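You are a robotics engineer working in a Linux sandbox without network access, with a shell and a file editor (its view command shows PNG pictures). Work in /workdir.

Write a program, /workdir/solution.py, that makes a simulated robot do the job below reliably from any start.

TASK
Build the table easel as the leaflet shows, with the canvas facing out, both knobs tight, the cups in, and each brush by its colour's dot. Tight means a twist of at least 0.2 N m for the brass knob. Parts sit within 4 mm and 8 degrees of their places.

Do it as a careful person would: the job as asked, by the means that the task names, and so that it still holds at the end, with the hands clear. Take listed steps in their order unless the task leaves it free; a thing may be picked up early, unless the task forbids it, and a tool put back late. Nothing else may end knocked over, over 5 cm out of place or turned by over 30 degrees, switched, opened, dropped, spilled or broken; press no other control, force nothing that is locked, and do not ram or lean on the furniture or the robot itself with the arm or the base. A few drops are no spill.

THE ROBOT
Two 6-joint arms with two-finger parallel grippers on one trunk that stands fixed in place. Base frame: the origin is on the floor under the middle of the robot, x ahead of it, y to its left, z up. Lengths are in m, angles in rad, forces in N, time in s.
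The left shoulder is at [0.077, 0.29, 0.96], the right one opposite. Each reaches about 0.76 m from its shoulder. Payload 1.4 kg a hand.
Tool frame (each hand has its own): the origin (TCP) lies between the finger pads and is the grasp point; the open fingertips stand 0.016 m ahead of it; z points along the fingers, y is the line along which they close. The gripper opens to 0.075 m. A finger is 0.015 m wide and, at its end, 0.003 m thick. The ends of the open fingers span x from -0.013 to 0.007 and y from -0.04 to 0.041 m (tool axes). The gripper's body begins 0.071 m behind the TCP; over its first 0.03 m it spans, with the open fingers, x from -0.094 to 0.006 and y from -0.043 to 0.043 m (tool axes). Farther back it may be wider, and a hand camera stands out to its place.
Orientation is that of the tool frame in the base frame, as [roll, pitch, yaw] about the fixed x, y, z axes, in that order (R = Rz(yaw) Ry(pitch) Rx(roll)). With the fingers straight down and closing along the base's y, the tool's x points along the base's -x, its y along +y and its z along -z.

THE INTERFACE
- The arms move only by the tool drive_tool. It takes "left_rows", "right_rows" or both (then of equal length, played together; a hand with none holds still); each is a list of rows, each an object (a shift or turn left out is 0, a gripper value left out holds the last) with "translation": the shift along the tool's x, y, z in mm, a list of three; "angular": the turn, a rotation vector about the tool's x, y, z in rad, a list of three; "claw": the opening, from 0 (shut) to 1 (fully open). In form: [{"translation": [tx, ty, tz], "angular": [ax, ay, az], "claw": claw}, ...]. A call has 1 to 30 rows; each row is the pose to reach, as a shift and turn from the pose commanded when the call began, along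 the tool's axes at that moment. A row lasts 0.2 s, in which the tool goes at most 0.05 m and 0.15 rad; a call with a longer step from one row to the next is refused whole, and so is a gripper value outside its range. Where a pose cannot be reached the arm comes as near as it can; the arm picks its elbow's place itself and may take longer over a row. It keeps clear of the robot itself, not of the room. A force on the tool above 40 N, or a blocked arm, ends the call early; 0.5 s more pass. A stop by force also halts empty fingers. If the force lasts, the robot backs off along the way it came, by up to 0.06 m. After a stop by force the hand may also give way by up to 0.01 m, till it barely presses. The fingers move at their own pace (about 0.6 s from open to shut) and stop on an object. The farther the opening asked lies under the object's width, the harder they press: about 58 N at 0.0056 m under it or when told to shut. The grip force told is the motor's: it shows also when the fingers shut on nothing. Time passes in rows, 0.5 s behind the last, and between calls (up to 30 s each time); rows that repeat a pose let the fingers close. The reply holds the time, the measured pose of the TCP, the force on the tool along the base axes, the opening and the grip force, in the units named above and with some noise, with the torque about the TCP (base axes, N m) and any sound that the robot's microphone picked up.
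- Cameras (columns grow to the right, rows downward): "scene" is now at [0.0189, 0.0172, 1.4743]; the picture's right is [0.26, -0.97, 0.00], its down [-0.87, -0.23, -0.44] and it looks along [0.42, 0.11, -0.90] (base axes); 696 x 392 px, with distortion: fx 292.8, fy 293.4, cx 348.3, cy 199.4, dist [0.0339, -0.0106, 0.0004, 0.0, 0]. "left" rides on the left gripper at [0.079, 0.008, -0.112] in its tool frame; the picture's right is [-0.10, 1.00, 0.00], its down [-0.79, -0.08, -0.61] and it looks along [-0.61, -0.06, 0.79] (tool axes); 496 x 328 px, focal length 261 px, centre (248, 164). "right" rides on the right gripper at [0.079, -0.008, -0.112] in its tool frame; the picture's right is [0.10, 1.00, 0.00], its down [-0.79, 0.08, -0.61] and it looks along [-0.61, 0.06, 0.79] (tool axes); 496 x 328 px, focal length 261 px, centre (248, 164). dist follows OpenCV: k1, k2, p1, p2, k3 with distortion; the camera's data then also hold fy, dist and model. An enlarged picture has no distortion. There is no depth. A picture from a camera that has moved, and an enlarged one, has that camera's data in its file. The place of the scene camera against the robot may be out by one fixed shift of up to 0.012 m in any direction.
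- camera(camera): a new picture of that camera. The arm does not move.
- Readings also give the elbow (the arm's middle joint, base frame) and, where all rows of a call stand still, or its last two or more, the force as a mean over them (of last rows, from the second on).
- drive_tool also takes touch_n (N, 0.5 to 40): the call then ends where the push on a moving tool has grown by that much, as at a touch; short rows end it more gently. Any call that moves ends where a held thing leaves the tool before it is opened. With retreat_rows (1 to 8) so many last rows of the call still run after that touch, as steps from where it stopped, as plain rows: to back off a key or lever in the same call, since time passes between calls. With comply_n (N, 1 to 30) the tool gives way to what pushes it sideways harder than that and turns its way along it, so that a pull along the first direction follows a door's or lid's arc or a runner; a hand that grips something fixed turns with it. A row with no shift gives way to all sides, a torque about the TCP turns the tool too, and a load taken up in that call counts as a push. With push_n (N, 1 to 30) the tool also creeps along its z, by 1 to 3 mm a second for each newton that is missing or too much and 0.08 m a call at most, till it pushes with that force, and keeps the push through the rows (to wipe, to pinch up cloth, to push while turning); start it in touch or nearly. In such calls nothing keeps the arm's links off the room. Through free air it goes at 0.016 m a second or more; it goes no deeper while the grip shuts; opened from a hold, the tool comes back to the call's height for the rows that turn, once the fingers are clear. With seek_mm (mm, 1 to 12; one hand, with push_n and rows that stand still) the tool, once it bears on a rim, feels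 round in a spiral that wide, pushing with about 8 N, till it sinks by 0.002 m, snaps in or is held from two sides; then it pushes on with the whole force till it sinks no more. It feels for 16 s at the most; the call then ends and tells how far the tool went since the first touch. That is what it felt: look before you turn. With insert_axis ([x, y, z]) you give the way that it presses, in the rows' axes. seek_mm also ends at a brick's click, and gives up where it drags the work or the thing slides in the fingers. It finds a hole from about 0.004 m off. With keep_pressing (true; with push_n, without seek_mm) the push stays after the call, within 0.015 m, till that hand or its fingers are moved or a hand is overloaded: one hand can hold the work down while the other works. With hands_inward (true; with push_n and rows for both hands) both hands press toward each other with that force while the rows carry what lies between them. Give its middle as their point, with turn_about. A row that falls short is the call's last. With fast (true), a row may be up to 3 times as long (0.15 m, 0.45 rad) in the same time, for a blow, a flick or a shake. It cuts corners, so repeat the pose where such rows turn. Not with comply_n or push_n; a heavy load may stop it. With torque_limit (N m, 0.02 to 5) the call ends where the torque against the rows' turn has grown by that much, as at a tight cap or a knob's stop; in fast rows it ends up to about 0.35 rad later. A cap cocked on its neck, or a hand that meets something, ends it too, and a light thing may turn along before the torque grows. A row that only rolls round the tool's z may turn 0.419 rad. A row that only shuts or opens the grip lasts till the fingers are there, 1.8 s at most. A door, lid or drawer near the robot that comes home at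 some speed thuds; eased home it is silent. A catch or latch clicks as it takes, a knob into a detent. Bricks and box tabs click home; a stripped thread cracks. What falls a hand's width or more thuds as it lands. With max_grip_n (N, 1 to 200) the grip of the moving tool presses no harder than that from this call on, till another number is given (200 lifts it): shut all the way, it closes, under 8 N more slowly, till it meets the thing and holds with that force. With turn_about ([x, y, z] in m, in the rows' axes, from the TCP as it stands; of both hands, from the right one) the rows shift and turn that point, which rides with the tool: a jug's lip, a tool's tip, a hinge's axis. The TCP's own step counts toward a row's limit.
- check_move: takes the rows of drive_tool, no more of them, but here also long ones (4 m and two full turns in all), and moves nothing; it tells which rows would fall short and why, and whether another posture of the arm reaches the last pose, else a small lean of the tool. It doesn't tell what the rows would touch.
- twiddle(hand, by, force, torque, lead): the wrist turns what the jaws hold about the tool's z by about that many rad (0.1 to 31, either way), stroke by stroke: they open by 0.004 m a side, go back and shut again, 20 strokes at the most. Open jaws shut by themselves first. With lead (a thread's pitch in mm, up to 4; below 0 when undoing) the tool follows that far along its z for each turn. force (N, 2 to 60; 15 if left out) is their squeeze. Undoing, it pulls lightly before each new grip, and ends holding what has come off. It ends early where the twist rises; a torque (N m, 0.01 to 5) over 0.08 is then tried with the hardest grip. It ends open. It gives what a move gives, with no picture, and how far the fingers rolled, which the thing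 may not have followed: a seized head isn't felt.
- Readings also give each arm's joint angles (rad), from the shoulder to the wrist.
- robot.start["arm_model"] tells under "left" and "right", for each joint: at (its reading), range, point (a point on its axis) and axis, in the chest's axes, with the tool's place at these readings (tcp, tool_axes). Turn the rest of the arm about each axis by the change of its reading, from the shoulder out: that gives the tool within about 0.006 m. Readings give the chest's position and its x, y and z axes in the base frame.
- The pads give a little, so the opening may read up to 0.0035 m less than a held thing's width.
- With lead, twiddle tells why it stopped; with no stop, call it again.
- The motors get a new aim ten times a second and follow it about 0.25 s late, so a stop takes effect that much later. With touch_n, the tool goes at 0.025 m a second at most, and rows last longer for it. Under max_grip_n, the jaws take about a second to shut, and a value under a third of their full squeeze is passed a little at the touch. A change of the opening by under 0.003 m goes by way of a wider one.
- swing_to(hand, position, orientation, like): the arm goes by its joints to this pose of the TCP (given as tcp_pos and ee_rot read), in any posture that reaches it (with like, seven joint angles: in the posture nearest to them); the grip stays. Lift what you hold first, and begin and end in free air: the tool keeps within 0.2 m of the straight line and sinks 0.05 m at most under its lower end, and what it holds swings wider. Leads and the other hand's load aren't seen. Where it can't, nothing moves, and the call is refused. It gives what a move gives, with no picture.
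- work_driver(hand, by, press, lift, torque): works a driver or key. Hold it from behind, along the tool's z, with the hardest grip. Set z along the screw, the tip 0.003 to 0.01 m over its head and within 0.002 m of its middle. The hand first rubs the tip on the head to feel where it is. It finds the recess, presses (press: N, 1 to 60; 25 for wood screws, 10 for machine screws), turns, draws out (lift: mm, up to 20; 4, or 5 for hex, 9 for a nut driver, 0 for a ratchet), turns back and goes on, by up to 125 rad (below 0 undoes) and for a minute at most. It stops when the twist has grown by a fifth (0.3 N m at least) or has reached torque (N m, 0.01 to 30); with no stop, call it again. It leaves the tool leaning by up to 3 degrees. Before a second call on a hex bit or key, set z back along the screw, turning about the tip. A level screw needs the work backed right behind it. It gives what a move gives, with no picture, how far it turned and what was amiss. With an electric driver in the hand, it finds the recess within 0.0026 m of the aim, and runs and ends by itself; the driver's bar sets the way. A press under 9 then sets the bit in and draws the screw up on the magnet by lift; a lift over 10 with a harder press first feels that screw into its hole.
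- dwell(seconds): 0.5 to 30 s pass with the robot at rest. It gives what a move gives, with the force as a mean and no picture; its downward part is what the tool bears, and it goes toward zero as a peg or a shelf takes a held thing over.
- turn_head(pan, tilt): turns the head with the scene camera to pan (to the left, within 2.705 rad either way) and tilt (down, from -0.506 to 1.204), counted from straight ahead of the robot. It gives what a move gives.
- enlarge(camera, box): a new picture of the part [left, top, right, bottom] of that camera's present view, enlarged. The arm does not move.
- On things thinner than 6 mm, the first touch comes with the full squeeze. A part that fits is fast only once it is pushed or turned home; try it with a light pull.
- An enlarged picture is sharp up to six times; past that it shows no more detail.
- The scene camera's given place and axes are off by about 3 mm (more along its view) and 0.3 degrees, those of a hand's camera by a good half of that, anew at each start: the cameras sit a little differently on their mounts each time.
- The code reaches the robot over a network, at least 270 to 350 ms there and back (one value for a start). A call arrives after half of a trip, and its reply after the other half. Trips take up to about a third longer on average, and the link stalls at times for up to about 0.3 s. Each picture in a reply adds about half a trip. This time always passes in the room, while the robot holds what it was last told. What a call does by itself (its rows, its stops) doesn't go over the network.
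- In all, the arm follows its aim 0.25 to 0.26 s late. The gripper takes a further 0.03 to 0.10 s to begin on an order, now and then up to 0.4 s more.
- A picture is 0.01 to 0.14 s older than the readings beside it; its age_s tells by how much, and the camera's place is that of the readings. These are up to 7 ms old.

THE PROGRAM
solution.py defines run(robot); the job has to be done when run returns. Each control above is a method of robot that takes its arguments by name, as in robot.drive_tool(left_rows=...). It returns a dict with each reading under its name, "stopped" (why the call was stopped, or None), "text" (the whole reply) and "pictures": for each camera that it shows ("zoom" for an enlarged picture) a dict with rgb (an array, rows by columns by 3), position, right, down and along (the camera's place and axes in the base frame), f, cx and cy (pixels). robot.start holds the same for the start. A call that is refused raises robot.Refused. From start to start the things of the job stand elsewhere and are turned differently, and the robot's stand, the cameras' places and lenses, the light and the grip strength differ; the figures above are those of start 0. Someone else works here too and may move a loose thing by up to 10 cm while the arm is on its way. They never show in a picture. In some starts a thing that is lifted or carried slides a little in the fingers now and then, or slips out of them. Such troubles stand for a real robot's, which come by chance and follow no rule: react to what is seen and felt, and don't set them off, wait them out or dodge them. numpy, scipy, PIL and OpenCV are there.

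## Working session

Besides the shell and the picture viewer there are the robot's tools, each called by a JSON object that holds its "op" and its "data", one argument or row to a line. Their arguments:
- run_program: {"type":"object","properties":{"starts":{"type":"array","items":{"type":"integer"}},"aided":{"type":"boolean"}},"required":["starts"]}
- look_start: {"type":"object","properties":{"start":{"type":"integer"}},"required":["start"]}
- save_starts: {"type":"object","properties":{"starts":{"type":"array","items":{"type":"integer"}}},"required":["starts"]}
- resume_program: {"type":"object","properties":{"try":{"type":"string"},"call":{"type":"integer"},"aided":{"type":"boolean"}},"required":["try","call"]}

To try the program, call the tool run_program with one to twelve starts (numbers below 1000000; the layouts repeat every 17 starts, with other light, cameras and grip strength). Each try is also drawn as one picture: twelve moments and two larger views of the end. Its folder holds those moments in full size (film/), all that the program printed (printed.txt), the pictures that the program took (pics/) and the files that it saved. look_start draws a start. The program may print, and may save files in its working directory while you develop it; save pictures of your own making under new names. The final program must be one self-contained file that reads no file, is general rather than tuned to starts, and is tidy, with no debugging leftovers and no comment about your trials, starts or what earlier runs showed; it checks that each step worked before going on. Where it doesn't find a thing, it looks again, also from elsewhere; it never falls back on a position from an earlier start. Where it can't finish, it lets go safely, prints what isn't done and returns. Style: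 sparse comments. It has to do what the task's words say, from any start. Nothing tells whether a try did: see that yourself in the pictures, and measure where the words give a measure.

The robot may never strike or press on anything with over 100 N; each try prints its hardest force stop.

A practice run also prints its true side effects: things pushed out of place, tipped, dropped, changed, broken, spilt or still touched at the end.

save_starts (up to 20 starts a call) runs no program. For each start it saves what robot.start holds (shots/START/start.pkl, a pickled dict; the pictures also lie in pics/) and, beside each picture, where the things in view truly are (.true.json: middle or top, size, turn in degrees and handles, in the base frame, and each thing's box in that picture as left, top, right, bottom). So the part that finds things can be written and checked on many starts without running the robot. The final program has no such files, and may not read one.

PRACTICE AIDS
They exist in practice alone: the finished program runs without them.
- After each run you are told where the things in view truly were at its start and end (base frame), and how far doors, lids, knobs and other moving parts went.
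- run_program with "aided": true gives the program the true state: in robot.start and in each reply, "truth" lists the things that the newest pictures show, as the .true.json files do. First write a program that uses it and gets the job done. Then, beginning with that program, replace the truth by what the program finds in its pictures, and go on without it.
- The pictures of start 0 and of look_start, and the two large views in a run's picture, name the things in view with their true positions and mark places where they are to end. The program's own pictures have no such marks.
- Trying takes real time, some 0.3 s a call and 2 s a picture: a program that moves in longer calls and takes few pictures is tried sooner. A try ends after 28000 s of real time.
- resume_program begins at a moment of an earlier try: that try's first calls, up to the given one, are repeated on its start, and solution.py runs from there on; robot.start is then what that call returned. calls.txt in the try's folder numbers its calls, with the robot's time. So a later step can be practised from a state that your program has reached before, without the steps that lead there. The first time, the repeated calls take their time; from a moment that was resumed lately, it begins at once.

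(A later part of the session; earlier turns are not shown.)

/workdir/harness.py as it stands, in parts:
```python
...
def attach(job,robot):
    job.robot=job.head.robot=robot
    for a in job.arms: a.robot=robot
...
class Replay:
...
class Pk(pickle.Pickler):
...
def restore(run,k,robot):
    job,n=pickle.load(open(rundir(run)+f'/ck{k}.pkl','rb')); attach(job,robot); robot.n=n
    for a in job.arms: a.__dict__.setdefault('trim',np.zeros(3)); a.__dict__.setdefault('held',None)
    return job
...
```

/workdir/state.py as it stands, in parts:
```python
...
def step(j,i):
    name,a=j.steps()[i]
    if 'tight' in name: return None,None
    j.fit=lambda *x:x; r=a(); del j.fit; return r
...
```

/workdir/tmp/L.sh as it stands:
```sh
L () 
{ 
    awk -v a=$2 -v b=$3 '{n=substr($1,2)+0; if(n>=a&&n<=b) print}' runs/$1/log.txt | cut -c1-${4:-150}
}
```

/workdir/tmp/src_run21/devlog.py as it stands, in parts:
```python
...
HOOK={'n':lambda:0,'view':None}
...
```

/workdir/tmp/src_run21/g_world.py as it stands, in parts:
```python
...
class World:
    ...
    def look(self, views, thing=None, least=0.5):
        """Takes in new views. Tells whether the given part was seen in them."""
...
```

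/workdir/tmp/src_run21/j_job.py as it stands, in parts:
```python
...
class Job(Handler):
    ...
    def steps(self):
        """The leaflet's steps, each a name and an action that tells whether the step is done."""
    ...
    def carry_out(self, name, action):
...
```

```bash
cd /workdir && . tmp/L.sh; L 021_start18 765 790 330; echo; L 021_start18 903 912 200
```

```text
#765    reach [-0.3 1.2 -0.0]
#767   orient right 813 0.89 1.36 [-0.1 0.0 0.0 0.2 -0.5 -0.0]
#767   orient scene 777 0.88 1.75 [0.1 0.1 -0.0 0.0 -0.0 -0.2]
#767   follow cup r78:0.84/0.4 s0:0.00/0.0 col 0.55 x2 0.67 [-0.1 -0.0 -0.2 -2.6 8.1 -0.0]
#767      true [-93.0 -31.0 52.0] err [0.2 0.1 0.7] tilt 0.1/1
#767   hover 24.61 [0.2 -0.6 0.0 -0.8 1.9 -0.9]
#768   rub 14.80 1.00 left 16.14 [-0.3 -0.7 0.0 2.5 0.0 -0.9] F [-1.2 -2.3 4.5] lag [1.8 16.1 -1.6 -0.4 -0.6 -0.2]
#769   rub 12.14 2.00 left 7.58 [-0.3 -1.5 0.0 -9.4 4.9 2.7] F [-2.2 -3.8 0.3] lag [0.9 0.5 6.5 14.3 7.1 -6.0]
#770   rub 3.58 3.00 left 0.15 [-0.5 -1.5 0.0 -7.9 4.9 -0.3] F [-0.4 -1.5 1.7] lag [-0.6 10.3 5.3 26.5 9.7 0.2]
#771   rub -3.00 3.00 left 0.38 [0.4 -1.3 0.0 -5.9 -3.2 2.3] F [-2.8 -1.7 5.8] lag [-1.2 29.3 6.8 12.4 12.4 -6.2]
#772 stopped row 5 (row 5: the arm would meet the robot's body; short by 0.003 m and 0.017 rad)
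#776 SETBACK right cup row 5 (row 5: the arm would meet the robot's body; short by 0.003 m and 0.017 rad)
#777   orient scene 542 0.76 1.44 [-0.0 -0.4 -0.0 0.0 0.1 1.5]
#777   follow base s172:0.86/-0.6 col 0.95 x2 0.40 [-0.2 0.0 -0.0 0.0 0.0 0.6]
#777   orient scene 960 0.80 1.91 [0.1 0.0 -0.0 -0.1 0.1 0.2]
#777 follow FAILED clamp s26:0.48/-1.1 col 0.81 x2 9.26 [0.0 0.0 0.0 0.0 0.0 0.0]
#777 STEP 16 red brush real 3276 cpu 152
#778   orient scene 541 0.76 0.10 [0.0 -0.1 -0.0 0.0 0.1 0.3]
#778   follow base s172:0.88/-0.6 col 0.95 x2 0.30 [0.0 0.1 -0.0 0.0 0.0 0.7]
#778   orient scene 959 0.81 0.82 [0.1 0.0 -0.0 -0.0 0.1 0.1]
#778 follow FAILED clamp s28:0.50/1.3 col 0.93 x2 10.49 [0.0 0.0 0.0 0.0 0.0 0.0]
#778 PLAN right 1.96 [-1.3 0.0 61.5] z [3.2 5.6 -7.7] jaws 24.00 seat 0.00 0
#779   route 62
#782   orient right 568 0.92 2.22 [-0.3 0.1 -0.3 1.2 1.5 -2.7]
#782   follow red r86:0.88/-0.4 col 0.82 x2 0.10 [-0.3 0.0 -0.1 0.6 1.0 -0.0]
#782      true [5.0 -345.0 53.0] err [0.3 0.1 -0.1] tilt 0.3/0
#783    reach [1.2 0.4 0.9]
#784    reach [0.3 -0.9 0.7]
#785 gripped 12.70 14.00 59.70 [-1.2 0.1 0.3]
#786   lift [0.0 -0.2 -0.6 1.7 8.4 -1.6]
#787   orient right 543 0.87 2.45 [0.1 0.3 0.2 0.7 -0.6 2.0]
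#787   follow red r53:0.93/0.0 col 0.96 x2 0.19 [0.7 -0.4 0.0 -5.2 -12.2 0.1]
#787      true [5.0 -344.0 87.0] err [0.0 0.3 0.4] tilt 0.3/1
#787   route 83

#903   orient right 655 0.90 0.97 [0.1 -0.2 0.0 -0.1 -0.6 -1.1]
#903   orient scene 1009 0.90 1.59 [-0.0 0.0 -0.0 -0.0 -0.0 -0.1]
#903   follow blue r89:0.81/0.0 s29:0.87/-0.5 col 0.88 x2 0.75 [0.0 -0.3 -0.3 -8.7 -14.3 -0.0]
#903      true [-94.0 -119.0 61.0] err [0.0 0.0 0.1] tilt 0.1/0
#903 RESULT blue [-0.4 -0.5 0.1 -0.5 -1.8 10.0]
#903 STEP 20 last look real 3875 cpu 171
#908   orient scene 916 0.83 0.31 [-0.2 0.0 0.0 0.0 0.1 -0.2]
#908   follow base s213:0.85/-0.5 col 0.83 x2 1.00 [-0.3 -0.1 0.0 0.0 0.0 0.3]
#908   orient scene 1704 0.83 1.06 [-0.0 -0.0 0.0 0.0 0.0 0.1]
#908   follow canvas s18:0.68/-0.1 col 0.97 x2 0.64 [0.1 -0.1 0.0 3.4 -2.6 -1.1]
#908 follow FAILED clamp s92:0.25/0.5 col 0.93 x2 4.94 [0.0 0.0 0.0 0.0 0.0 0.0]
#909   orient scene 1915 0.84 17.07 [0.3 0.2 -0.0 -0.0 -0.1 -0.9]
#909   follow canvas s31:0.81/0.4 col 0.97 x2 0.94 [-0.1 -0.3 0.0 6.2 -3.7 -1.0]
#909   follow ledge s259:0.87/0.1 col 0.98 x2 0.02 [0.0 -0.0 -0.1 0.0 -0.1 -0.1]
#909 follow FAILED clamp s176:0.54/0.9 col 0.98 x2 12.66 [0.0 0.0 0.0 0.0 0.0 0.0]
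#910 follow FAILED clamp s264:0.47/0.8 col 0.98 x2 13.16 [0.0 0.0 0.0 0.0 0.0 0.0]
#910 AMISS clamp
#910   follow rail s218:0.86/-0.1 col 0.97 x2 0.02 [0.0 -0.1 0.0 0.1 -1.3 0.7]
#910   follow red s59:0.87/-0.3 col 0.88 x2 0.07 [0.2 0.1 0.1 0.3 -2.2 -0.0]
#910   follow yellow s59:0.78/-0.1 col 0.83 x2 0.13 [0.3 -0.0 0.1 -0.7 -2.6 -0.0]
#910   follow green s58:0.81/-0.3 col 0.83 x2 0.07 [0.1 0.2 0.0 1.3 -0.2 0.0]
#910   follow blue s57:0.78/-0.4 col 0.70 x2 0.09 [0.2 0.1 0.1 0.8 -1.5 0.0]
#910   follow brace s61:0.82/0.0 col 0.75 x2 0.01 [-0.0 0.1 0.0 0.3 -0.0 -0.4]
#910   follow cup s58:0.99/-0.1 col 0.97 x2 0.00 [-0.0 0.0 -0.0 -0.2 -0.0 -0.0]
#910   follow cup s59:0.97/-0.2 col 0.97 x2 0.01 [0.0 0.0 0.0 0.6 -0.8 0.0]
#910   follow knob s66:0.80/0.1 col 0.89 x2 0.07 [0.0 -0.0 0.1 -1.8 -2.7 0.0]
#910   follow knob s66:0.82/-0.0 col 0.88 x2 0.06 [0.0 0.1 0.1 2.6 -0.9 0.1]
#910 AMISS knob
#911   orient scene 915 0.83 0.87 [-0.2 -0.1 0.0 0.0 0.1 0.7]
#911   follow base s213:0.86/-0.4 col 0.83 x2 0.55 [-0.3 -0.0 0.0 0.0 0.0 0.2]
#911   orient scene 1707 0.83 0.86 [-0.0 -0.1 0.0 0.0 0.1 0.1]
#911   follow canvas s18:0.79/-0.1 col 0.97 x2 0.07 [0.1 0.1 0.0 1.5 -1.9 -0.1]
#911 follow FAILED clamp s97:0.50/0.9 col 0.98 x2 10.18 [0.0 0.0 0.0 0.0 0.0 0.0]
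#912 FINAL easel upright[-1.0 -70.0 119.0]1 ledge peg[-3.0 69.0 58.0]94 easel upright[0.0 69.0 119.0]1 ledge peg[-5.0 -70.0 58.0]94 bottom brace[0.0 -1.0 34.0]0 canvas ledge[-7.0 -1.0 77.0]3 canvas cl
```

```bash
cd /workdir && . tmp/L.sh; L 021_start22 760 883 200 | grep -v "reach \[" | head -150
```

```text
#762   orient right 199 0.88 2.82 [0.7 0.6 -0.4 4.2 -6.2 -0.2]
#762   follow cup r80:0.80/-0.2 col 0.96 x2 0.84 [-0.4 0.4 0.1 -0.3 -5.9 7.5]
#762      true [-214.0 -177.0 6.0] err [-1.1 -0.6 -0.1] tilt 91.2/91
#766 gripped 29.00 30.00 53.70 [-0.3 -0.2 0.1]
#767   lift [-2.6 -1.3 0.1 -4.8 2.6 -2.0]
#768   orient right 171 0.91 0.46 [-0.1 0.1 0.2 0.5 1.0 -0.7]
#768   follow cup r65:0.84/-0.1 col 0.42 x2 1.27 [1.2 0.1 -1.4 0.3 17.4 3.5]
#768      true [-216.0 -178.0 41.0] err [-0.7 -0.5 -0.1] tilt 90.3/90
#772   orient right 232 0.92 1.66 [0.1 0.0 0.6 0.9 0.4 -0.3]
#772   orient scene 275 0.89 8.11 [-0.2 0.4 -0.1 0.2 0.1 -0.9]
#772   follow cup r64:0.79/0.4 s62:0.95/-0.7 col 0.65 x2 3.90 [0.5 0.0 -0.0 2.3 2.9 1.4]
#772      true [-131.0 -300.0 49.0] err [-0.8 -0.1 0.2] tilt 89.6/90
#773   rub -1.00 0.70 left 0.53 [-0.9 0.3 0.0 -3.1 -1.6 -2.0] F [-1.4 -0.5 1.0] lag [-2.5 11.9 -1.4 -5.1 1.5 3.8]
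#774   relax 0.57 [-1.2 0.6 0.0 -3.3 0.7 -3.2] F [1.1 -0.3 -0.3] lag [-1.6 0.8 0.6 -2.2 0.3 2.6]
#778   orient right 224 0.94 0.77 [0.3 -0.2 0.0 -0.3 -0.9 -0.9]
#778   orient scene 300 0.90 0.71 [-0.0 0.1 -0.0 0.0 0.0 -0.2]
#778   follow cup r81:0.79/-0.6 s108:0.83/-0.7 col 0.99 x2 2.70 [-1.1 0.3 1.8 -3.8 -3.8 0.9]
#778      true [-131.0 -300.0 15.0] err [-1.2 0.9 2.1] tilt 90.4/91
#778 RESULT cup [-2.3 0.9 2.4 -7.1 -3.1 -2.4]
#779   orient scene 839 0.78 1.11 [0.2 -0.6 -0.0 -0.0 0.0 1.3]
#779   follow base s254:0.92/-0.5 col 0.94 x2 0.16 [-0.0 -0.1 0.0 0.0 0.0 0.6]
#779   orient scene 1778 0.81 1.87 [-0.0 -0.1 -0.0 0.0 0.0 0.0]
#779 PLAN right 1.61 [7.3 0.0 39.3] z [6.1 -3.5 -7.1] jaws 46.00 seat 0.00 0
#782   orient right 415 0.88 6.50 [-1.4 0.0 -0.2 -1.1 5.0 3.0]
#782   follow cup r84:0.80/-1.7 col 0.97 x2 1.39 [-0.2 -0.1 -1.0 1.6 1.6 1.9]
#782      true [-131.0 -300.0 15.0] err [-1.5 0.8 1.1] tilt 90.4/91
#784 gripped 28.70 30.00 54.30 [-1.0 0.2 0.9]
#785   lift [-0.8 0.1 -0.0 1.0 5.0 0.8]
#786   orient right 401 0.88 3.81 [-0.2 -0.4 -0.3 -1.6 -0.1 -3.7]
#786   follow cup r68:0.73/-1.0 col 0.41 x2 9.97 [1.3 -1.0 -6.2 89.4 90.7 4.9]
#786      true [-132.0 -301.0 50.0] err [-0.7 0.1 -2.8] tilt 82.9/90
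#787   route 0
#790   orient right 412 0.88 2.05 [0.0 -0.3 -0.1 -0.7 0.3 -2.7]
#790   follow cup r67:0.77/-1.1 col 0.59 x2 1.26 [0.7 -0.6 -0.3 2.8 2.8 0.7]
#790      true [-134.0 -300.0 119.0] err [-0.7 -0.6 -2.4] tilt 82.4/89
#794   orient right 409 0.89 8.76 [-0.1 0.9 0.3 2.0 0.1 4.9]
#794   orient scene 119 0.84 1.16 [0.0 0.1 0.0 -0.1 0.1 -0.3]
#794   follow cup r66:0.73/-0.5 s0:0.00/0.0 col 0.41 x2 0.15 [0.4 -0.2 -0.1 1.5 1.6 1.5]
#794      true [-133.0 -297.0 53.0] err [0.3 -1.1 -2.3] tilt 90.2/98
#795   rub -1.00 0.70 left -2.01 [-3.2 0.2 0.0 4.1 13.1 2.8] F [-1.7 -0.1 3.3] lag [-0.0 9.3 2.4 -15.8 0.7 1.0]
#796   relax -2.21 [-3.4 1.0 0.0 6.2 12.1 1.8] F [-0.4 0.3 0.5] lag [-3.5 -0.1 1.1 -3.1 2.3 7.5]
#798 SETBACK right cup right hand would fall short: row 14, 15 (row 14: joint 6 at its end (1 is at the shoulder); short by 0.035 m and 2.775 rad; another posture of the arm reaches the last pose)
#799   orient scene 785 0.77 0.21 [0.1 -0.2 0.0 -0.0 0.0 0.5]
#799   follow base s254:0.92/-0.5 col 0.94 x2 0.10 [0.0 -0.1 0.0 0.0 0.0 0.4]
#799   orient scene 1735 0.79 1.68 [-0.1 -0.0 0.0 0.0 0.0 -0.1]
#799 PLAN left 1.65 [5.9 0.0 40.4] z [4.1 4.1 -8.2] jaws 46.00 seat 0.00 0
#803   route 22
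#807   orient left 371 0.87 4.32 [-0.8 0.8 -0.6 5.3 -1.4 -3.7]
#807   follow cup l65:0.69/-1.1 col 0.75 x2 0.98 [-0.9 -0.1 1.4 6.1 6.3 -13.0]
#807      true [-135.0 -299.0 15.0] err [-1.2 1.3 0.7] tilt 89.2/91
#809   orient left 357 0.86 2.12 [-0.7 -0.2 0.2 -0.2 -0.5 -2.0]
#809 follow FAILED cup l69:0.68/-0.6 col 0.25 x2 3.03 [0.0 0.0 0.0 0.0 0.0 0.0]
#809      true [-135.0 -299.0 15.0] err [-1.3 1.3 0.7] tilt 89.1/91
#810 SETBACK right cup it is not where it was
#811   orient scene 641 0.80 0.28 [-0.2 -0.2 -0.0 0.0 -0.0 0.4]
#811   follow base s100:0.89/-0.6 col 0.96 x2 0.13 [-0.1 -0.1 0.0 0.0 0.0 0.1]
#811   orient scene 1405 0.80 1.47 [-0.1 -0.1 -0.0 0.0 -0.1 -0.0]
#811   route 18
#816   orient scene 1348 0.85 1.88 [0.1 0.1 -0.0 -0.0 0.0 -0.2]
#817   orient scene 1103 0.76 0.96 [0.0 -0.0 -0.1 -0.1 0.0 0.0]
#818   orient scene 1937 0.81 1.16 [0.1 -0.0 -0.0 0.0 0.0 0.0]
#819 follow FAILED cup s125:0.49/-0.8 col 0.89 x2 0.21 [0.0 0.0 0.0 0.0 0.0 0.0]
#820 follow FAILED cup s125:0.49/-0.7 col 0.89 x2 0.36 [0.0 0.0 0.0 0.0 0.0 0.0]
#821   follow cup s124:0.83/-0.4 col 0.98 x2 0.01 [0.1 -0.1 -0.2 0.2 0.2 0.1]
#821 PLAN right 2.00 [-8.3 0.0 37.8] z [5.8 5.8 -5.7] jaws 46.00 seat 0.00 0
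#822 SETBACK right cup right hand would fall short: row 15, 16, 17, 18, 19, 20, 21 (row 15: joint 6 at its end (1 is at the shoulder); short by 0.01 m and 2.094 rad; another posture of the arm reaches
#823   orient scene 893 0.79 0.18 [0.1 0.1 0.0 0.0 0.0 -0.1]
#823   follow base s253:0.92/-0.5 col 0.94 x2 0.03 [0.1 0.0 0.0 0.0 0.0 -0.0]
#823   orient scene 1835 0.81 0.44 [0.0 -0.0 0.0 0.0 0.0 -0.1]
#823   follow cup s42:0.81/-0.6 col 0.98 x2 0.45 [-0.0 -0.1 -0.2 -1.3 -1.3 0.5]
#823 PLAN left 2.27 [5.9 0.0 40.4] z [4.1 4.1 -8.2] jaws 46.00 seat 0.00 0
#823   route 3
#827   orient left 360 0.85 0.41 [0.2 0.0 -0.1 -0.5 0.3 1.4]
#827   follow cup l65:0.73/-1.3 col 0.75 x2 1.53 [-1.6 1.3 1.7 4.0 4.0 -6.5]
#827      true [-135.0 -299.0 15.0] err [-1.4 1.0 0.7] tilt 89.9/91
#829   orient left 360 0.86 1.32 [-0.4 0.1 -0.2 0.8 -1.0 -1.3]
#829 follow FAILED cup l68:0.60/-1.0 col 0.31 x2 0.71 [0.0 0.0 0.0 0.0 0.0 0.0]
#829      true [-135.0 -299.0 15.0] err [-1.4 1.0 0.7] tilt 89.9/91
#830 SETBACK right cup it is not where it was
#831   orient scene 637 0.80 0.30 [-0.2 -0.1 -0.0 0.0 -0.0 0.3]
#831   follow base s123:0.92/-0.5 col 0.96 x2 0.16 [-0.2 -0.0 0.0 0.0 0.0 -0.0]
#831   orient scene 1423 0.80 0.73 [-0.1 -0.1 -0.0 0.0 -0.1 -0.0]
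#831   route 50
#836   orient scene 1345 0.85 1.61 [0.1 0.1 0.0 -0.0 0.1 -0.2]
#837   orient scene 1103 0.76 0.93 [0.0 -0.0 -0.1 -0.1 0.0 0.0]
#838   orient scene 1934 0.81 1.07 [0.1 -0.0 -0.0 0.0 0.0 0.0]
#841   follow cup s124:0.84/-0.5 col 0.98 x2 0.03 [0.2 -0.2 -0.4 0.3 0.3 0.1]
#841 PLAN right 2.45 [7.3 0.0 39.3] z [6.1 -3.5 -7.1] jaws 46.00 seat 0.00 0
#844   orient right 412 0.87 0.66 [-0.3 -0.1 -0.1 -0.8 0.5 0.0]
#844   follow cup r84:0.77/-0.9 col 0.97 x2 0.42 [-1.1 0.5 0.9 1.2 1.2 0.4]
#844      true [-135.0 -299.0 15.0] err [-1.1 0.3 0.5] tilt 90.1/91
#846 gripped 28.70 30.00 54.00 [-0.7 -0.3 1.2]
#847   lift [-1.9 -1.0 -1.6 -2.5 6.0 1.1]
#848   orient right 403 0.86 3.13 [0.1 -0.2 -0.2 -0.2 -1.0 -4.0]
#848   follow cup r67:0.73/-0.7 col 0.47 x2 8.51 [0.9 -0.6 -5.3 89.1 91.9 5.1]
#848      true [-137.0 -300.0 48.0] err [-0.6 -0.7 -2.5] tilt 82.8/90
#852   orient right 411 0.87 0.84 [0.0 -0.2 0.1 -1.1 0.1 -0.0]
#852   follow cup r67:0.80/-0.8 col 0.59 x2 0.93 [0.6 -0.5 -0.3 2.8 2.9 0.6]
#852      true [-140.0 -301.0 117.0] err [0.8 -1.1 -2.5] tilt 82.4/90
#856   orient right 408 0.90 5.42 [-0.2 0.7 0.1 1.9 1.1 3.8]
#856   orient scene 100 0.85 0.64 [0.0 0.0 0.0 -0.0 0.1 -0.2]
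#856 follow FAILED cup r67:0.74/-0.4 s0:0.00/0.0 col 0.22 x2 0.08 [0.0 0.0 0.0 0.0 0.0 0.0]
#856      true [-138.0 -296.0 52.0] err [0.0 -1.4 -2.1] tilt 90.4/98
#856 follow FAILED cup r76:0.67/-0.2 s0:0.00/0.0 col 0.22 x2 0.69 [0.0 0.0 0.0 0.0 0.0 0.0]
#858 SETBACK right cup it is not seen in the hand
#859   orient scene 756 0.76 0.82 [0.2 -0.0 0.0 0.0 0.0 0.5]
#859   follow base s253:0.92/-0.5 col 0.94 x2 0.11 [0.1 -0.0 0.0 0.0 0.0 0.1]
#859   orient scene 1689 0.80 0.64 [-0.0 0.0 0.0 0.0 0.0 -0.1]
#859 PLAN left 2.19 [3.3 0.0 41.0] z [2.4 2.4 -9.4] jaws 46.00 seat 0.00 0
#863   route 5
#867   orient left 264 0.89 2.69 [0.1 -0.3 0.3 -1.2 -4.4 -2.6]
#867 follow FAILED cup l83:0.34/-0.4 col 0.21 x2 9.08 [0.0 0.0 0.0 0.0 0.0 0.0]
#867      true [-137.0 -298.0 15.0] err [-1.0 0.6 34.9] tilt 90.4/90
#868 SETBACK right cup it is not where it was
#869   orient scene 655 0.80 0.10 [-0.1 -0.1 0.0 0.1 -0.1 0.0]
#869   follow base s42:0.88/-1.1 col 0.94 x2 0.93 [-0.0 -0.4 0.0 0.0 0.0 -0.0]
#869   orient scene 1298 0.79 1.61 [-0.1 -0.2 0.0 0.1 -0.1 0.0]
#870   route 16
#875   orient scene 1348 0.86 1.91 [0.1 0.1 -0.0 -0.1 0.1 -0.3]
#876   orient scene 1093 0.76 0.87 [0.0 -0.0 -0.0 -0.1 0.0 0.1]
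#877   orient scene 1936 0.81 0.88 [0.1 0.0 -0.0 -0.0 0.0 0.0]
#878 follow FAILED cup s125:0.50/-0.7 col 0.89 x2 0.06 [0.0 0.0 0.0 0.0 0.0 0.0]
#879 follow FAILED cup s125:0.50/-0.6 col 0.89 x2 0.06 [0.0 0.0 0.0 0.0 0.0 0.0]
#880   follow cup s124:0.85/-0.4 col 0.98 x2 0.01 [0.1 -0.1 -0.2 0.2 0.2 0.1]
#880 PLAN right 2.72 [-7.9 0.0 38.7] z [5.4 5.4 -6.4] jaws 46.00 seat 0.00 0
#881 SETBACK right cup right hand would fall short: row 15, 16, 17, 18, 19, 20, 21, 22 (row 15: joint 6 at its end (1 is at the shoulder); short by 0.01 m and 2.112 rad; another posture of the arm rea
#881 GAVE UP right cup
#882   orient scene 893 0.79 0.14 [0.1 0.1 0.0 0.0 0.0 -0.0]
#882   follow base s253:0.93/-0.6 col 0.94 x2 0.05 [0.0 0.1 0.0 0.0 0.0 -0.1]
#882   orient scene 1835 0.81 0.36 [-0.0 0.0 0.0 0.0 0.0 -0.0]
#882   follow cup s42:0.82/-0.6 col 0.98 x2 0.40 [-0.0 -0.1 -0.2 -1.0 -1.0 0.7]
#883 FINAL easel upright[-2.0 -69.0 119.0]1 ledge peg[-3.0 70.0 58.0]94 easel upright[-1.0 70.0 119.0]1 ledge peg[-5.0 -70.0 58.0]94 bottom brace[1.0 0.0 34.0]0 canvas ledge[-7.0 0.0 76.0]4 canvas cla
```

```bash
cd /workdir && ls runs/021_start22/ov | grep -E "^0?(78[0-9]|79[0-4]|80[79])" ; cat mont.py; cat harness.py
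```

```text
0782r.png
0786r.png
0790r.png
0793r.png
0794s.png
0807l.png
0809l.png
import sys
from PIL import Image, ImageDraw
out=sys.argv[1]; cols=int(sys.argv[2]); sc=float(sys.argv[3]); fs=sys.argv[4:]
ims=[Image.open(f).convert('RGB') for f in fs]
ims=[i.resize((int(i.width*sc),int(i.height*sc)),Image.LANCZOS) if sc!=1 else i for i in ims]
w=max(i.width for i in ims); h=max(i.height for i in ims)
W=Image.new('RGB',(w*cols,h*((len(ims)+cols-1)//cols)))
for k,i in enumerate(ims):
    ImageDraw.Draw(i).text((2,2),fs[k].split('/')[-1],fill=(255,0,0))
    W.paste(i,(w*(k%cols),h*(k//cols)))
W.save(out)
"""dev harness: logging, recording, truth checks, checkpoints"""
import sys,os; sys.path[:0]=['/workdir','/workdir/src']
os.environ['OMP_NUM_THREADS']='1'; os.environ['OPENBLAS_NUM_THREADS']='1'
from dev import *
import devlog
from j_job import *
cv2.setNumThreads(1)
KIND={'easel upright':'upright','ledge peg':'peg','bottom brace':'brace','canvas ledge':'ledge','canvas clamp':'clamp','top rail':'rail','painted canvas':'canvas','dipping cup':'cup','brass knob':'knob'}
def overlay(w,v,sc=1):
    im=v.rgb.copy() if sc==1 else cv2.resize(v.rgb,None,fx=sc,fy=sc,interpolation=cv2.INTER_CUBIC); z=np.zeros((6,1))
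    for o,sh,T in [(t,t.shape,t.T) for t in w.known()+w.arms[0].fingers+w.arms[1].fingers]+[(s,s,w.kit) for s in [MAT]+PROPS+RACKS]:
        if not w.in_view(v,sh,T): continue
        s=Sight(v,sh,T,z,z,*w.blockers(v.eye,o)); s.prepare(np.zeros(1),4)
        for u,vv in ((s.uv+0.5)*sc-0.5).round().astype(int): im[vv,u]=(0,255,255); im[vv,u+1]=(0,0,255)
    return im
def keep(w,v):
    os.makedirs(OUT[0],exist_ok=True); cv2.imwrite(f'{OUT[0]}/{v.n:04d}{v.eye.name[0]}.png',overlay(w,v)[:,:,::-1],[cv2.IMWRITE_PNG_COMPRESSION,1])
OUT=['ov']
def compare(w,truth,K):
    out=[]
    for t in truth:
        k=KIND.get(t['name'],t['name'].split()[0]); c=np.array(t['centre'])-K
        d=[(norm(apply(inv(w.kit),x.middle)-c),x) for x in w.known() if x.kind==k]
        if not d: out.append(f'{k}:MISSING'); continue
        e,x=min(d,key=lambda a:a[0]); tl=angle(x.T[:3,2],EZ)/DEG; dy=(heading(x.T[:3,1])/DEG-180-t['yaw']+180)%360-180
        if e>0.0015 or abs(tl-t['tilt'])>3 or (k in('clamp','ledge','canvas') and abs(dy)>3): out.append(f"{k}:{devlog.fmt((apply(inv(w.kit),x.middle)-c)*1000)} tilt {tl:.0f}/{t['tilt']} dyaw {dy:.0f}")
    note('TRUTH',len(w.known()),*out)
KITS={(.52,.1):(0,7,11,14),(.42,0):(1,12,16),(.57,0):(2,),(.47,.05):(3,15),(.47,0):(4,5),(.37,.15):(6,),(.42,.05):(8,10),(.47,.15):(9,),(.52,0):(13,)}
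def true_kit(w): return np.array([*min(KITS,key=lambda k:norm(w.kit[:2,3]-k)),.749])
def check_truth(w,x,k):
    K=true_kit(w); m=apply(inv(w.kit),x.middle)
    c=[(norm(np.array(t['centre'])-K-m),t) for n,tr in getattr(w.robot,'truths',[])[-k:] for t in tr if KIND.get(t['name'],t['name'].split()[0])==x.kind]
    if c:
        e,t=min(c,key=lambda a:a[0]); R=w.kit[:3,:3].T@x.T[:3,:3]
        if e<.04: note('     true',(np.array(t['centre'])-K)/MM,'err',(m-t['centre']+K)/MM,f"tilt {angle(R[:,2],EZ)/DEG:.1f}/{t['tilt']}",*([] if x.kind in ROUND else [f"dyaw {(heading(R[:,1])/DEG-t['yaw']+90)%180-90:.1f}"]))
def attach(job,robot):
    job.robot=job.head.robot=robot
    for a in job.arms: a.robot=robot
def setup(robot):
    robot=Rec(robot); devlog.HOOK.update(n=lambda:robot.n,file=open('log.txt','w'),view=keep,check=check_truth); return robot
class Replay:
    Refused=type('Refused',(Exception,),{})
    def __init__(s,run): s.C=load(run); s.start=s.C[0][2]; s.n=s.n0=0
    def __getattr__(s,name):
        def call(**kw):
            s.n+=1; nm,k,r=s.C[s.n-s.n0]; assert nm==name,(s.n,nm,name)
            if isinstance(r,str): raise s.Refused(r)
            return r
        return call
import types,marshal
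def make_func(code,module,defaults,cells): return types.FunctionType(marshal.loads(code),vars(sys.modules[module]),None,defaults,tuple(types.CellType(c) for c in cells))
class Pk(pickle.Pickler):
    def reducer_override(s,f):
        if isinstance(f,types.FunctionType) and '<locals>' in f.__qualname__: return make_func,(marshal.dumps(f.__code__),f.__module__,f.__defaults__,[c.cell_contents for c in f.__closure__ or ()])
        return NotImplemented
def checkpoint(job,robot,k):
    attach(job,None)
    try:
        with open(f'ck{k}.pkl','wb') as f: Pk(f).dump((job,robot.n))
    except Exception as e: note('NO CHECKPOINT',e)
    attach(job,robot)
def restore(run,k,robot):
    job,n=pickle.load(open(rundir(run)+f'/ck{k}.pkl','rb')); attach(job,robot); robot.n=n
    for a in job.arms: a.__dict__.setdefault('trim',np.zeros(3)); a.__dict__.setdefault('held',None)
    return job
def final(job):
    job.keep_up(); r=job.robot.enlarge(camera='scene',box=[int(v) for v in np.clip(np.concatenate([f(job.head.whole.project(apply(job.kit,[(-.12,.15,0),(-.12,-.15,0),(0,.15,.27),(0,-.15,.27)])),axis=0) for f in(np.min,np.max)]),0,[696,392]*2)])
    note('FINAL',*[f"{t['name']}{devlog.fmt((np.array(t['centre'])-true_kit(job))/MM)}{t['tilt']}" for t in r.get('truth') or []])
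def drive(robot,first=0,last=99,src=None):
    import traceback
    robot=setup(robot); t0=time.time()
    try:
        if src: job=restore(src,first,robot)
        else:
            job=Job(robot); job.survey()
            tr=robot.start.get('truth') or []; b=[t for t in tr if t['name']=='bottom brace']
            if b: b=b[0]['centre']; compare(job,tr,np.array([b[0]+.03,b[1]-.19,.749]))
        for k,(name,action) in list(enumerate(job.steps()))[first:last+2]:
            checkpoint(job,robot,k); note('STEP',k,name,'real',round(time.time()-t0),'cpu',round(time.process_time()))
            if k<=last and not job.carry_out(name,action): note('GAVE UP',name); break
        if last==99: job.withdraw(); final(job)
    except Exception: note('CRASH',traceback.format_exc(-3))
```

```bash
cd /workdir/runs/021_start22/ov && python ../../../mont.py /workdir/tmp/m.png 2 1.6 0782r.png 0786r.png 0793r.png 0809l.png
```

```text
(no output)
```

View /workdir/tmp/m.png

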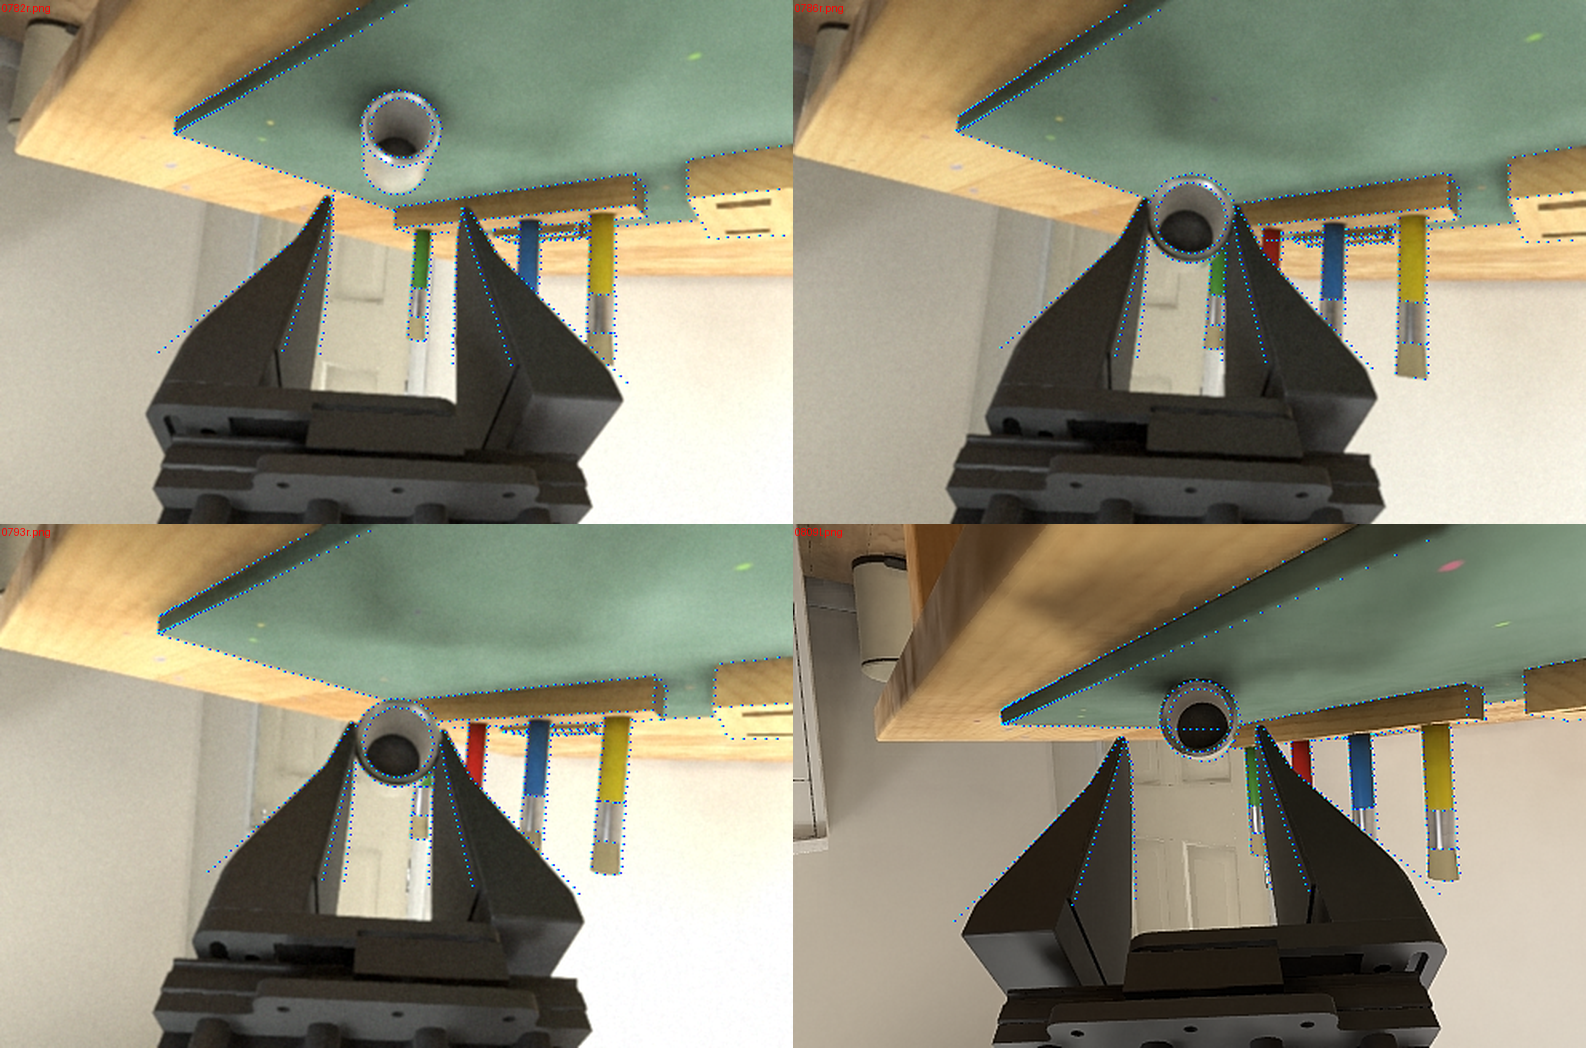

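```bash
cd /workdir && cat src/c_shape.py && cat dev.py
```

```text
from b_kin import *  #dev


# ---------------------------------------------------------------- shapes (given in mm, kept in m)

class Shape:
    """Convex solids, for sight lines and clearance, with the edges and colours that a camera sees."""

    def __init__(self, grain=8):
        self.solids, self.corners, self.skin, self.edges, self.spots, self.paints = [], [], [], [], [], []
        self.grain = grain * MM

    def solid(self, points):
        points = np.array(points, float) * MM
        hull = ConvexHull(points)
        self.solids.append(np.unique(hull.equations.round(7), axis=0))
        self.corners.append(points[hull.vertices])
        for i, j, a, b in creases(hull):
            self.skin.append(np.linspace(a, b, int(norm(b - a) / self.grain) + 2))
        return hull

    def block(self, xs, ys, zs):
        self.solid(list(itertools.product(xs, ys, zs)))
        return self

    def rod(self, a, b, radius, sides=8):
        ring = circle(sides, 0.5) @ swing(EZ, unit(np.subtract(b, a))).T * radius / math.cos(math.pi / sides)
        self.solid(np.vstack([ring + a, ring + b]))
        return self

    def spot(self, point, normal, paint):
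        self.spots.append([*point, *normal])
        self.paints.append(paint)

    def hull(self, points, paint=None):
        hull = self.solid(points)
        normals = hull.equations[:, :3]
        for i, j, a, b in creases(hull):
            self.edges.append([*a, *b, *normals[i], *normals[j], normals[i] @ normals[j] < 0.6, len(self.solids) - 1])
        for face, n in zip(hull.simplices, normals):
            a, b, c = hull.points[face]
            if paint and norm(np.cross(b - a, c - a)) > 4e-4:
                for w in ((1, 1, 1), (4, 1, 1), (1, 4, 1), (1, 1, 4)):
                    self.spot(np.dot(w, [a, b, c]) / sum(w), n, paint)
        return self

    def box(self, xs, ys, zs, paint=None):
        return self.hull(list(itertools.product(xs, ys, zs)), paint)

    def outline(self, points, normal):
        points = np.array(points, float) * MM
        for a, b in zip(points, np.roll(points, -1, axis=0)):
            self.edges.append([*a, *b, *normal, *normal, True, -1])
        return self

    def slot(self, x, y, z, dx, dy, up=1):
        signs = ((-1, -1), (1, -1), (1, 1), (-1, 1))
        return self.outline([(x + i * dx / 2, y + j * dy / 2, z) for i, j in signs], EZ * up)

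    def ring(self, centre, radius, normal=EZ):
        return self.outline(np.array(centre) + radius * 1.003 * circle(32) @ swing(EZ, normal).T, normal)

    def lathe(self, profile, paint=None, rims=None):
        """A convex body of revolution about z, from (radius, z) pairs; rims lists the sharp ones."""
        self.solid([p for r, z in profile for p in circle(10) * r * 0.99 + EZ * z])
        spokes, mids = circle(40), circle(40, 0.5)
        slopes = [(0, -1)] + [unit([z1 - z0, r0 - r1]) for (r0, z0), (r1, z1) in zip(profile, profile[1:])] + [(0, 1)]
        normals = [mids * s[0] + EZ * s[1] for s in slopes]
        rings = [(spokes * r * 1.001 + EZ * z) * MM for r, z in profile]
        for k, ring in enumerate(rings):
            sharp = k in rims if rims is not None else np.dot(slopes[k], slopes[k + 1]) < 0.8
            for i in range(40):
                self.edges.append([*ring[i], *ring[(i + 1) % 40], *normals[k][i], *normals[k + 1][i], sharp, -1])
            for i in range(40 if k else 0):
                self.edges.append([*rings[k - 1][i], *ring[i], *normals[k][i - 1], *normals[k][i], False, -1])
                if paint and i % 3 == 0 and profile[k][1] - profile[k - 1][1] > 5:
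                    for s in (0.25, 0.5, 0.75):
                        self.spot(s * ring[i] + (1 - s) * rings[k - 1][i], normals[k][i], paint)
        return self

    def done(self):
        self.edges = np.array(self.edges, float).reshape(-1, 14)
        self.spots, self.paints = np.array(self.spots, float).reshape(-1, 6), np.array(self.paints)
        self.points = np.vstack(self.corners)
        self.skin = np.unique(np.vstack(self.skin).round(5), axis=0)
        self.low, self.high = self.points.min(0), self.points.max(0)
        self.middle = (self.low + self.high) / 2
        self.radius = np.linalg.norm(self.points - self.middle, axis=1).max()
        self.planes = np.vstack(self.solids)
        self.firsts = np.cumsum([0] + [len(s) for s in self.solids[:-1]])
        return self

    def outside(self, X, axes=3):
        d = np.abs(X - self.middle[:axes]) - (self.high - self.middle)[:axes]
        return np.maximum(np.maximum(d[..., 0], d[..., 1]), d[..., -1])

    def depths(self, X):
        """For each point and solid, about how far the point is outside it."""
        return np.maximum.reduceat(X @ self.planes[:, :3].T + self.planes[:, 3], self.firsts, axis=1)

    def hides(self, eye, X, grow):
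        ray = X - eye
        s = np.clip(ray @ (self.middle - eye) / np.maximum((ray * ray).sum(1), 1e-12), 0, 1)
        near = np.linalg.norm(eye + ray * s[:, None] - self.middle, axis=1) < self.radius + max(grow, 0)
        hidden = np.zeros(len(X), bool)
        if near.any():
            start = self.planes[:, :3] @ eye + self.planes[:, 3] - grow
            rate = ray[near] @ self.planes[:, :3].T
            rate[np.abs(rate) < 1e-12] = 1e-12
            t = -start / rate
            enter = np.maximum.reduceat(np.where(rate < 0, t, 0), self.firsts, axis=1)
            leave = np.minimum.reduceat(np.where(rate > 0, t, 1), self.firsts, axis=1)
            hidden[near] = (np.maximum(enter, 0) < np.minimum(leave, 1)).any(1)
        return hidden

    def sample(self, eye, step):
        """Points, tangents and edge numbers on the edges seen from eye, step rad apart."""
        e = self.edges
        sight = unit(eye - (e[:, :3] + e[:, 3:6]) / 2)
        f1, f2 = (e[:, 6:9] * sight).sum(1), (e[:, 9:12] * sight).sum(1)
        flat = (e[:, 6:9] == e[:, 9:12]).all(1)
        crease = (e[:, 12] > 0) & (np.minimum(f1, f2) > np.where(flat, 0.2, 0.1))
        index = np.flatnonzero(crease | (f1 * f2 < 0))
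        a, b = e[index, :3], e[index, 3:6]
        arc = np.linalg.norm(unit(a - eye) - unit(b - eye), axis=1)
        ends = np.cumsum(arc)
        marks = np.arange(step / 2, ends[-1] if len(ends) else 0, step)
        k = np.searchsorted(ends, marks)
        s = (ends[k] - marks) / arc[k]
        da, db = np.linalg.norm(a[k] - eye, axis=1), np.linalg.norm(b[k] - eye, axis=1)
        s = (s / da / (s / da + (1 - s) / db))[:, None]
        X, tangent, index = a[k] * s + b[k] * (1 - s), unit(b[k] - a[k]), index[k]
        keep = ~self.hides(eye, X, -0.15 * MM)
        if len(self.solids) > 1 and len(X):
            keep &= (e[index, 13] < 0) | ((self.depths(X) < 0.05 * MM).sum(1) < 2)
        return X[keep], tangent[keep], index[keep]


def creases(hull):
    for i, face in enumerate(hull.simplices):
        for j in hull.neighbors[i]:
            if j > i and hull.equations[i, :3] @ hull.equations[j, :3] < 0.9999:
                yield (i, j, *hull.points[sorted(set(face) & set(hull.simplices[j]))])


def clearance(these, those, enough):
    """The least distance between two lists of (shape, pose), counted up to enough."""
    if not these or not those:
        return enough
    middles = [np.array([apply(T, s.middle) for s, T in group]) for group in (these, those)]
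    radii = [np.array([s.radius for s, _ in group]) for group in (these, those)]
    apart = np.linalg.norm(middles[0][:, None] - middles[1], axis=2) - radii[0][:, None] - radii[1]
    least = enough
    for i, j in zip(*np.nonzero(apart < enough)):
        (a, A), (b, B) = these[i], those[j]
        M = inv(B) @ A
        pairs = (a, b, M), (b, a, inv(M))
        if all(q.outside(apply(N, p.middle)) < p.radius + least for p, q, N in pairs):
            for p, q, N in pairs:
                X = apply(N, p.skin)
                X = X[q.outside(X) < least]
                if len(X):
                    least = min(least, q.depths(X).min())
    return least


def circle(n, phase=0.0):
    a = (np.arange(n) + phase) * 2 * math.pi / n
    return np.stack([np.cos(a), np.sin(a), 0 * a], axis=1)


def span(size, middle=0.0):
    return middle - size / 2, middle + size / 2
import sys, pickle, time
sys.path.insert(0,'/workdir/src')
import numpy as np
np.set_printoptions(precision=4,suppress=True,linewidth=170)
class Rec:
    """records every call and reply"""
    def __init__(s, robot):
        s._r=robot; s.truths=[]; s.start=robot.start; s.Refused=robot.Refused
        s._f=open('calls.pkl','wb'); pickle.dump(('start',{},robot.start),s._f); s.n=0
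    def __getattr__(s,name):
        def call(**kw):
            s.n+=1
            try: r=getattr(s._r,name)(**kw)
            except s.Refused as e:
                pickle.dump((name,kw,str(e)),s._f); s._f.flush(); raise
            r2=dict(r)
            if r.get('pictures'): s.truths=s.truths[-2:]+[(s.n,r.get('truth') or [])]
            if r.get('pictures'):
                import cv2
                r2['pictures']={k:dict(p,rgb=cv2.imencode('.png',p['rgb'])[1].tobytes()) for k,p in r['pictures'].items()}
            pickle.dump((name,kw,r2),s._f); s._f.flush()
            return r
        return call
def rundir(run):
    import glob
    a=str(run).split('_'); return sorted(glob.glob(f'/workdir/runs/{int(a[0]):03d}_start'+(a[1] if len(a)>1 else '*')) or glob.glob(f'/workdir/runs/{int(a[0]):03d}_*'))[0]
def load(run):
    import glob,cv2
    f=open(rundir(run)+'/calls.pkl','rb'); out=[]
    while True:
        try: c=pickle.load(f)
        except EOFError: return out
        if isinstance(c[2],dict):
            for p in c[2].get('pictures',{}).values():
                if isinstance(p['rgb'],bytes): p['rgb']=cv2.imdecode(np.frombuffer(p['rgb'],np.uint8),1)
        out.append(c)
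def draw(view, items, sc=2, T=None, blockers=(), step=3):
    """items: (shape,T) list"""
    import cv2
    from e_vision import Sight
    im=cv2.resize(view.rgb,None,fx=sc,fy=sc,interpolation=cv2.INTER_CUBIC)
    for k,(sh,Tb) in enumerate(items):
        s=Sight(view,sh,Tb,np.zeros((6,1)),blockers=list(blockers)+[(a,b,-0.0003) for j,(a,b) in enumerate(items) if j!=k]); s.prepare(np.zeros(1),step)
        for u,v in (s.uv+0.5)*sc-0.5:
            im[int(round(v)),int(round(u))]=(0,0,255); im[int(round(v)),int(round(u))+1]=(0,255,255)
    return im
def save(name,ims,cols=2):
    import cv2
    if not isinstance(ims,list): ims=[ims]
    h=max(i.shape[0] for i in ims); w=max(i.shape[1] for i in ims); cols=min(cols,len(ims))
    W=np.zeros((h*((len(ims)+cols-1)//cols),w*cols,3),np.uint8)
    for k,i in enumerate(ims): W[h*(k//cols):h*(k//cols)+i.shape[0],w*(k%cols):w*(k%cols)+i.shape[1]]=i
    cv2.imwrite(f'/workdir/tmp/{name}.png',W[:,:,::-1])
```

```bash
cd /workdir && cat src/devlog.py && cat > tmp/grab.py <<'E'
"""replays steps and saves the state before each look() on a part: python tmp/grab.py run step..."""
from harness import *
import io
run=sys.argv[1]; R=Replay(run); out=[]
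devlog.HOOK.update(n=lambda:R.n,file=io.StringIO())
follow=World.follow
def spy(s,thing,views,tries=1500,least=.5):
    if tries==1500 and thing.kind!='base':
        attach(s,None); f=io.BytesIO()
        for v in views+[s.head.whole]+[a.whole for a in s.arms]: v._tones=v._distances=v._hsv=None
        Pk(f).dump((s,thing,views,least)); attach(s,R)
        out.append((R.n,f.getvalue(),[(v.n,R.C[v.n][2].get('truth') or []) for v in views]))
    return follow(s,thing,views,tries,least)
World.follow=spy
for k in map(int,sys.argv[2:]):
    job=restore(run,k,R)
    try: job.carry_out(*job.steps()[k])
    except AssertionError as e: print('diverged',e)
pickle.dump(out,open(f'/workdir/tmp/grab_{run}.pkl','wb')); print(run,len(out))
E
(./py tmp/grab.py 21_22 10 11 14 15; ./py tmp/grab.py 21_23 10 11 12 )& ./py tmp/grab.py 21_18 10 12 14 15 17; ./py tmp/grab.py 21_19 12 14 15 17; wait
```

```text
import numpy as np
HOOK={'n':lambda:0,'view':None}
def fmt(a):
    if isinstance(a,np.ndarray): return '['+' '.join(f'{v:.1f}' for v in a.ravel())+']'
    if isinstance(a,(float,np.floating)): return f'{a:.2f}'
    return str(a)
def note(*a): print(f"#{HOOK['n']()}",*map(fmt,a),file=HOOK.get('file'),flush=True)
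def keep_view(world,view):
    if HOOK['view']: HOOK['view'](world,view)
def check(world,thing,k):
    if thing and HOOK.get('check'): HOOK['check'](world,thing,k)
right knob: it is not where it was
right cup: row 5 (row 5: the arm would meet the robot's body; short by 0.003 m and 0.017 rad)
21_18 36
yellow brush: it is not seen in the hand
21_19 23
right cup: right hand would fall short: row 14, 15 (row 14: joint 6 at its end (1 is at the shoulder); short by 0.035 m and 2.775 rad; another posture of the arm reaches the last pose)
right cup: it is not where it was
right cup: right hand would fall short: row 15, 16, 17, 18, 19, 20, 21 (row 15: joint 6 at its end (1 is at the shoulder); short by 0.01 m and 2.094 rad; another posture of the arm reaches the last pose)
right cup: it is not where it was
right cup: it is not seen in the hand
right cup: it is not where it was
right cup: right hand would fall short: row 15, 16, 17, 18, 19, 20, 21, 22 (row 15: joint 6 at its end (1 is at the shoulder); short by 0.01 m and 2.112 rad; another posture of the arm reaches the last pose)
21_22 55
right knob: it did not stay
21_23 26
```

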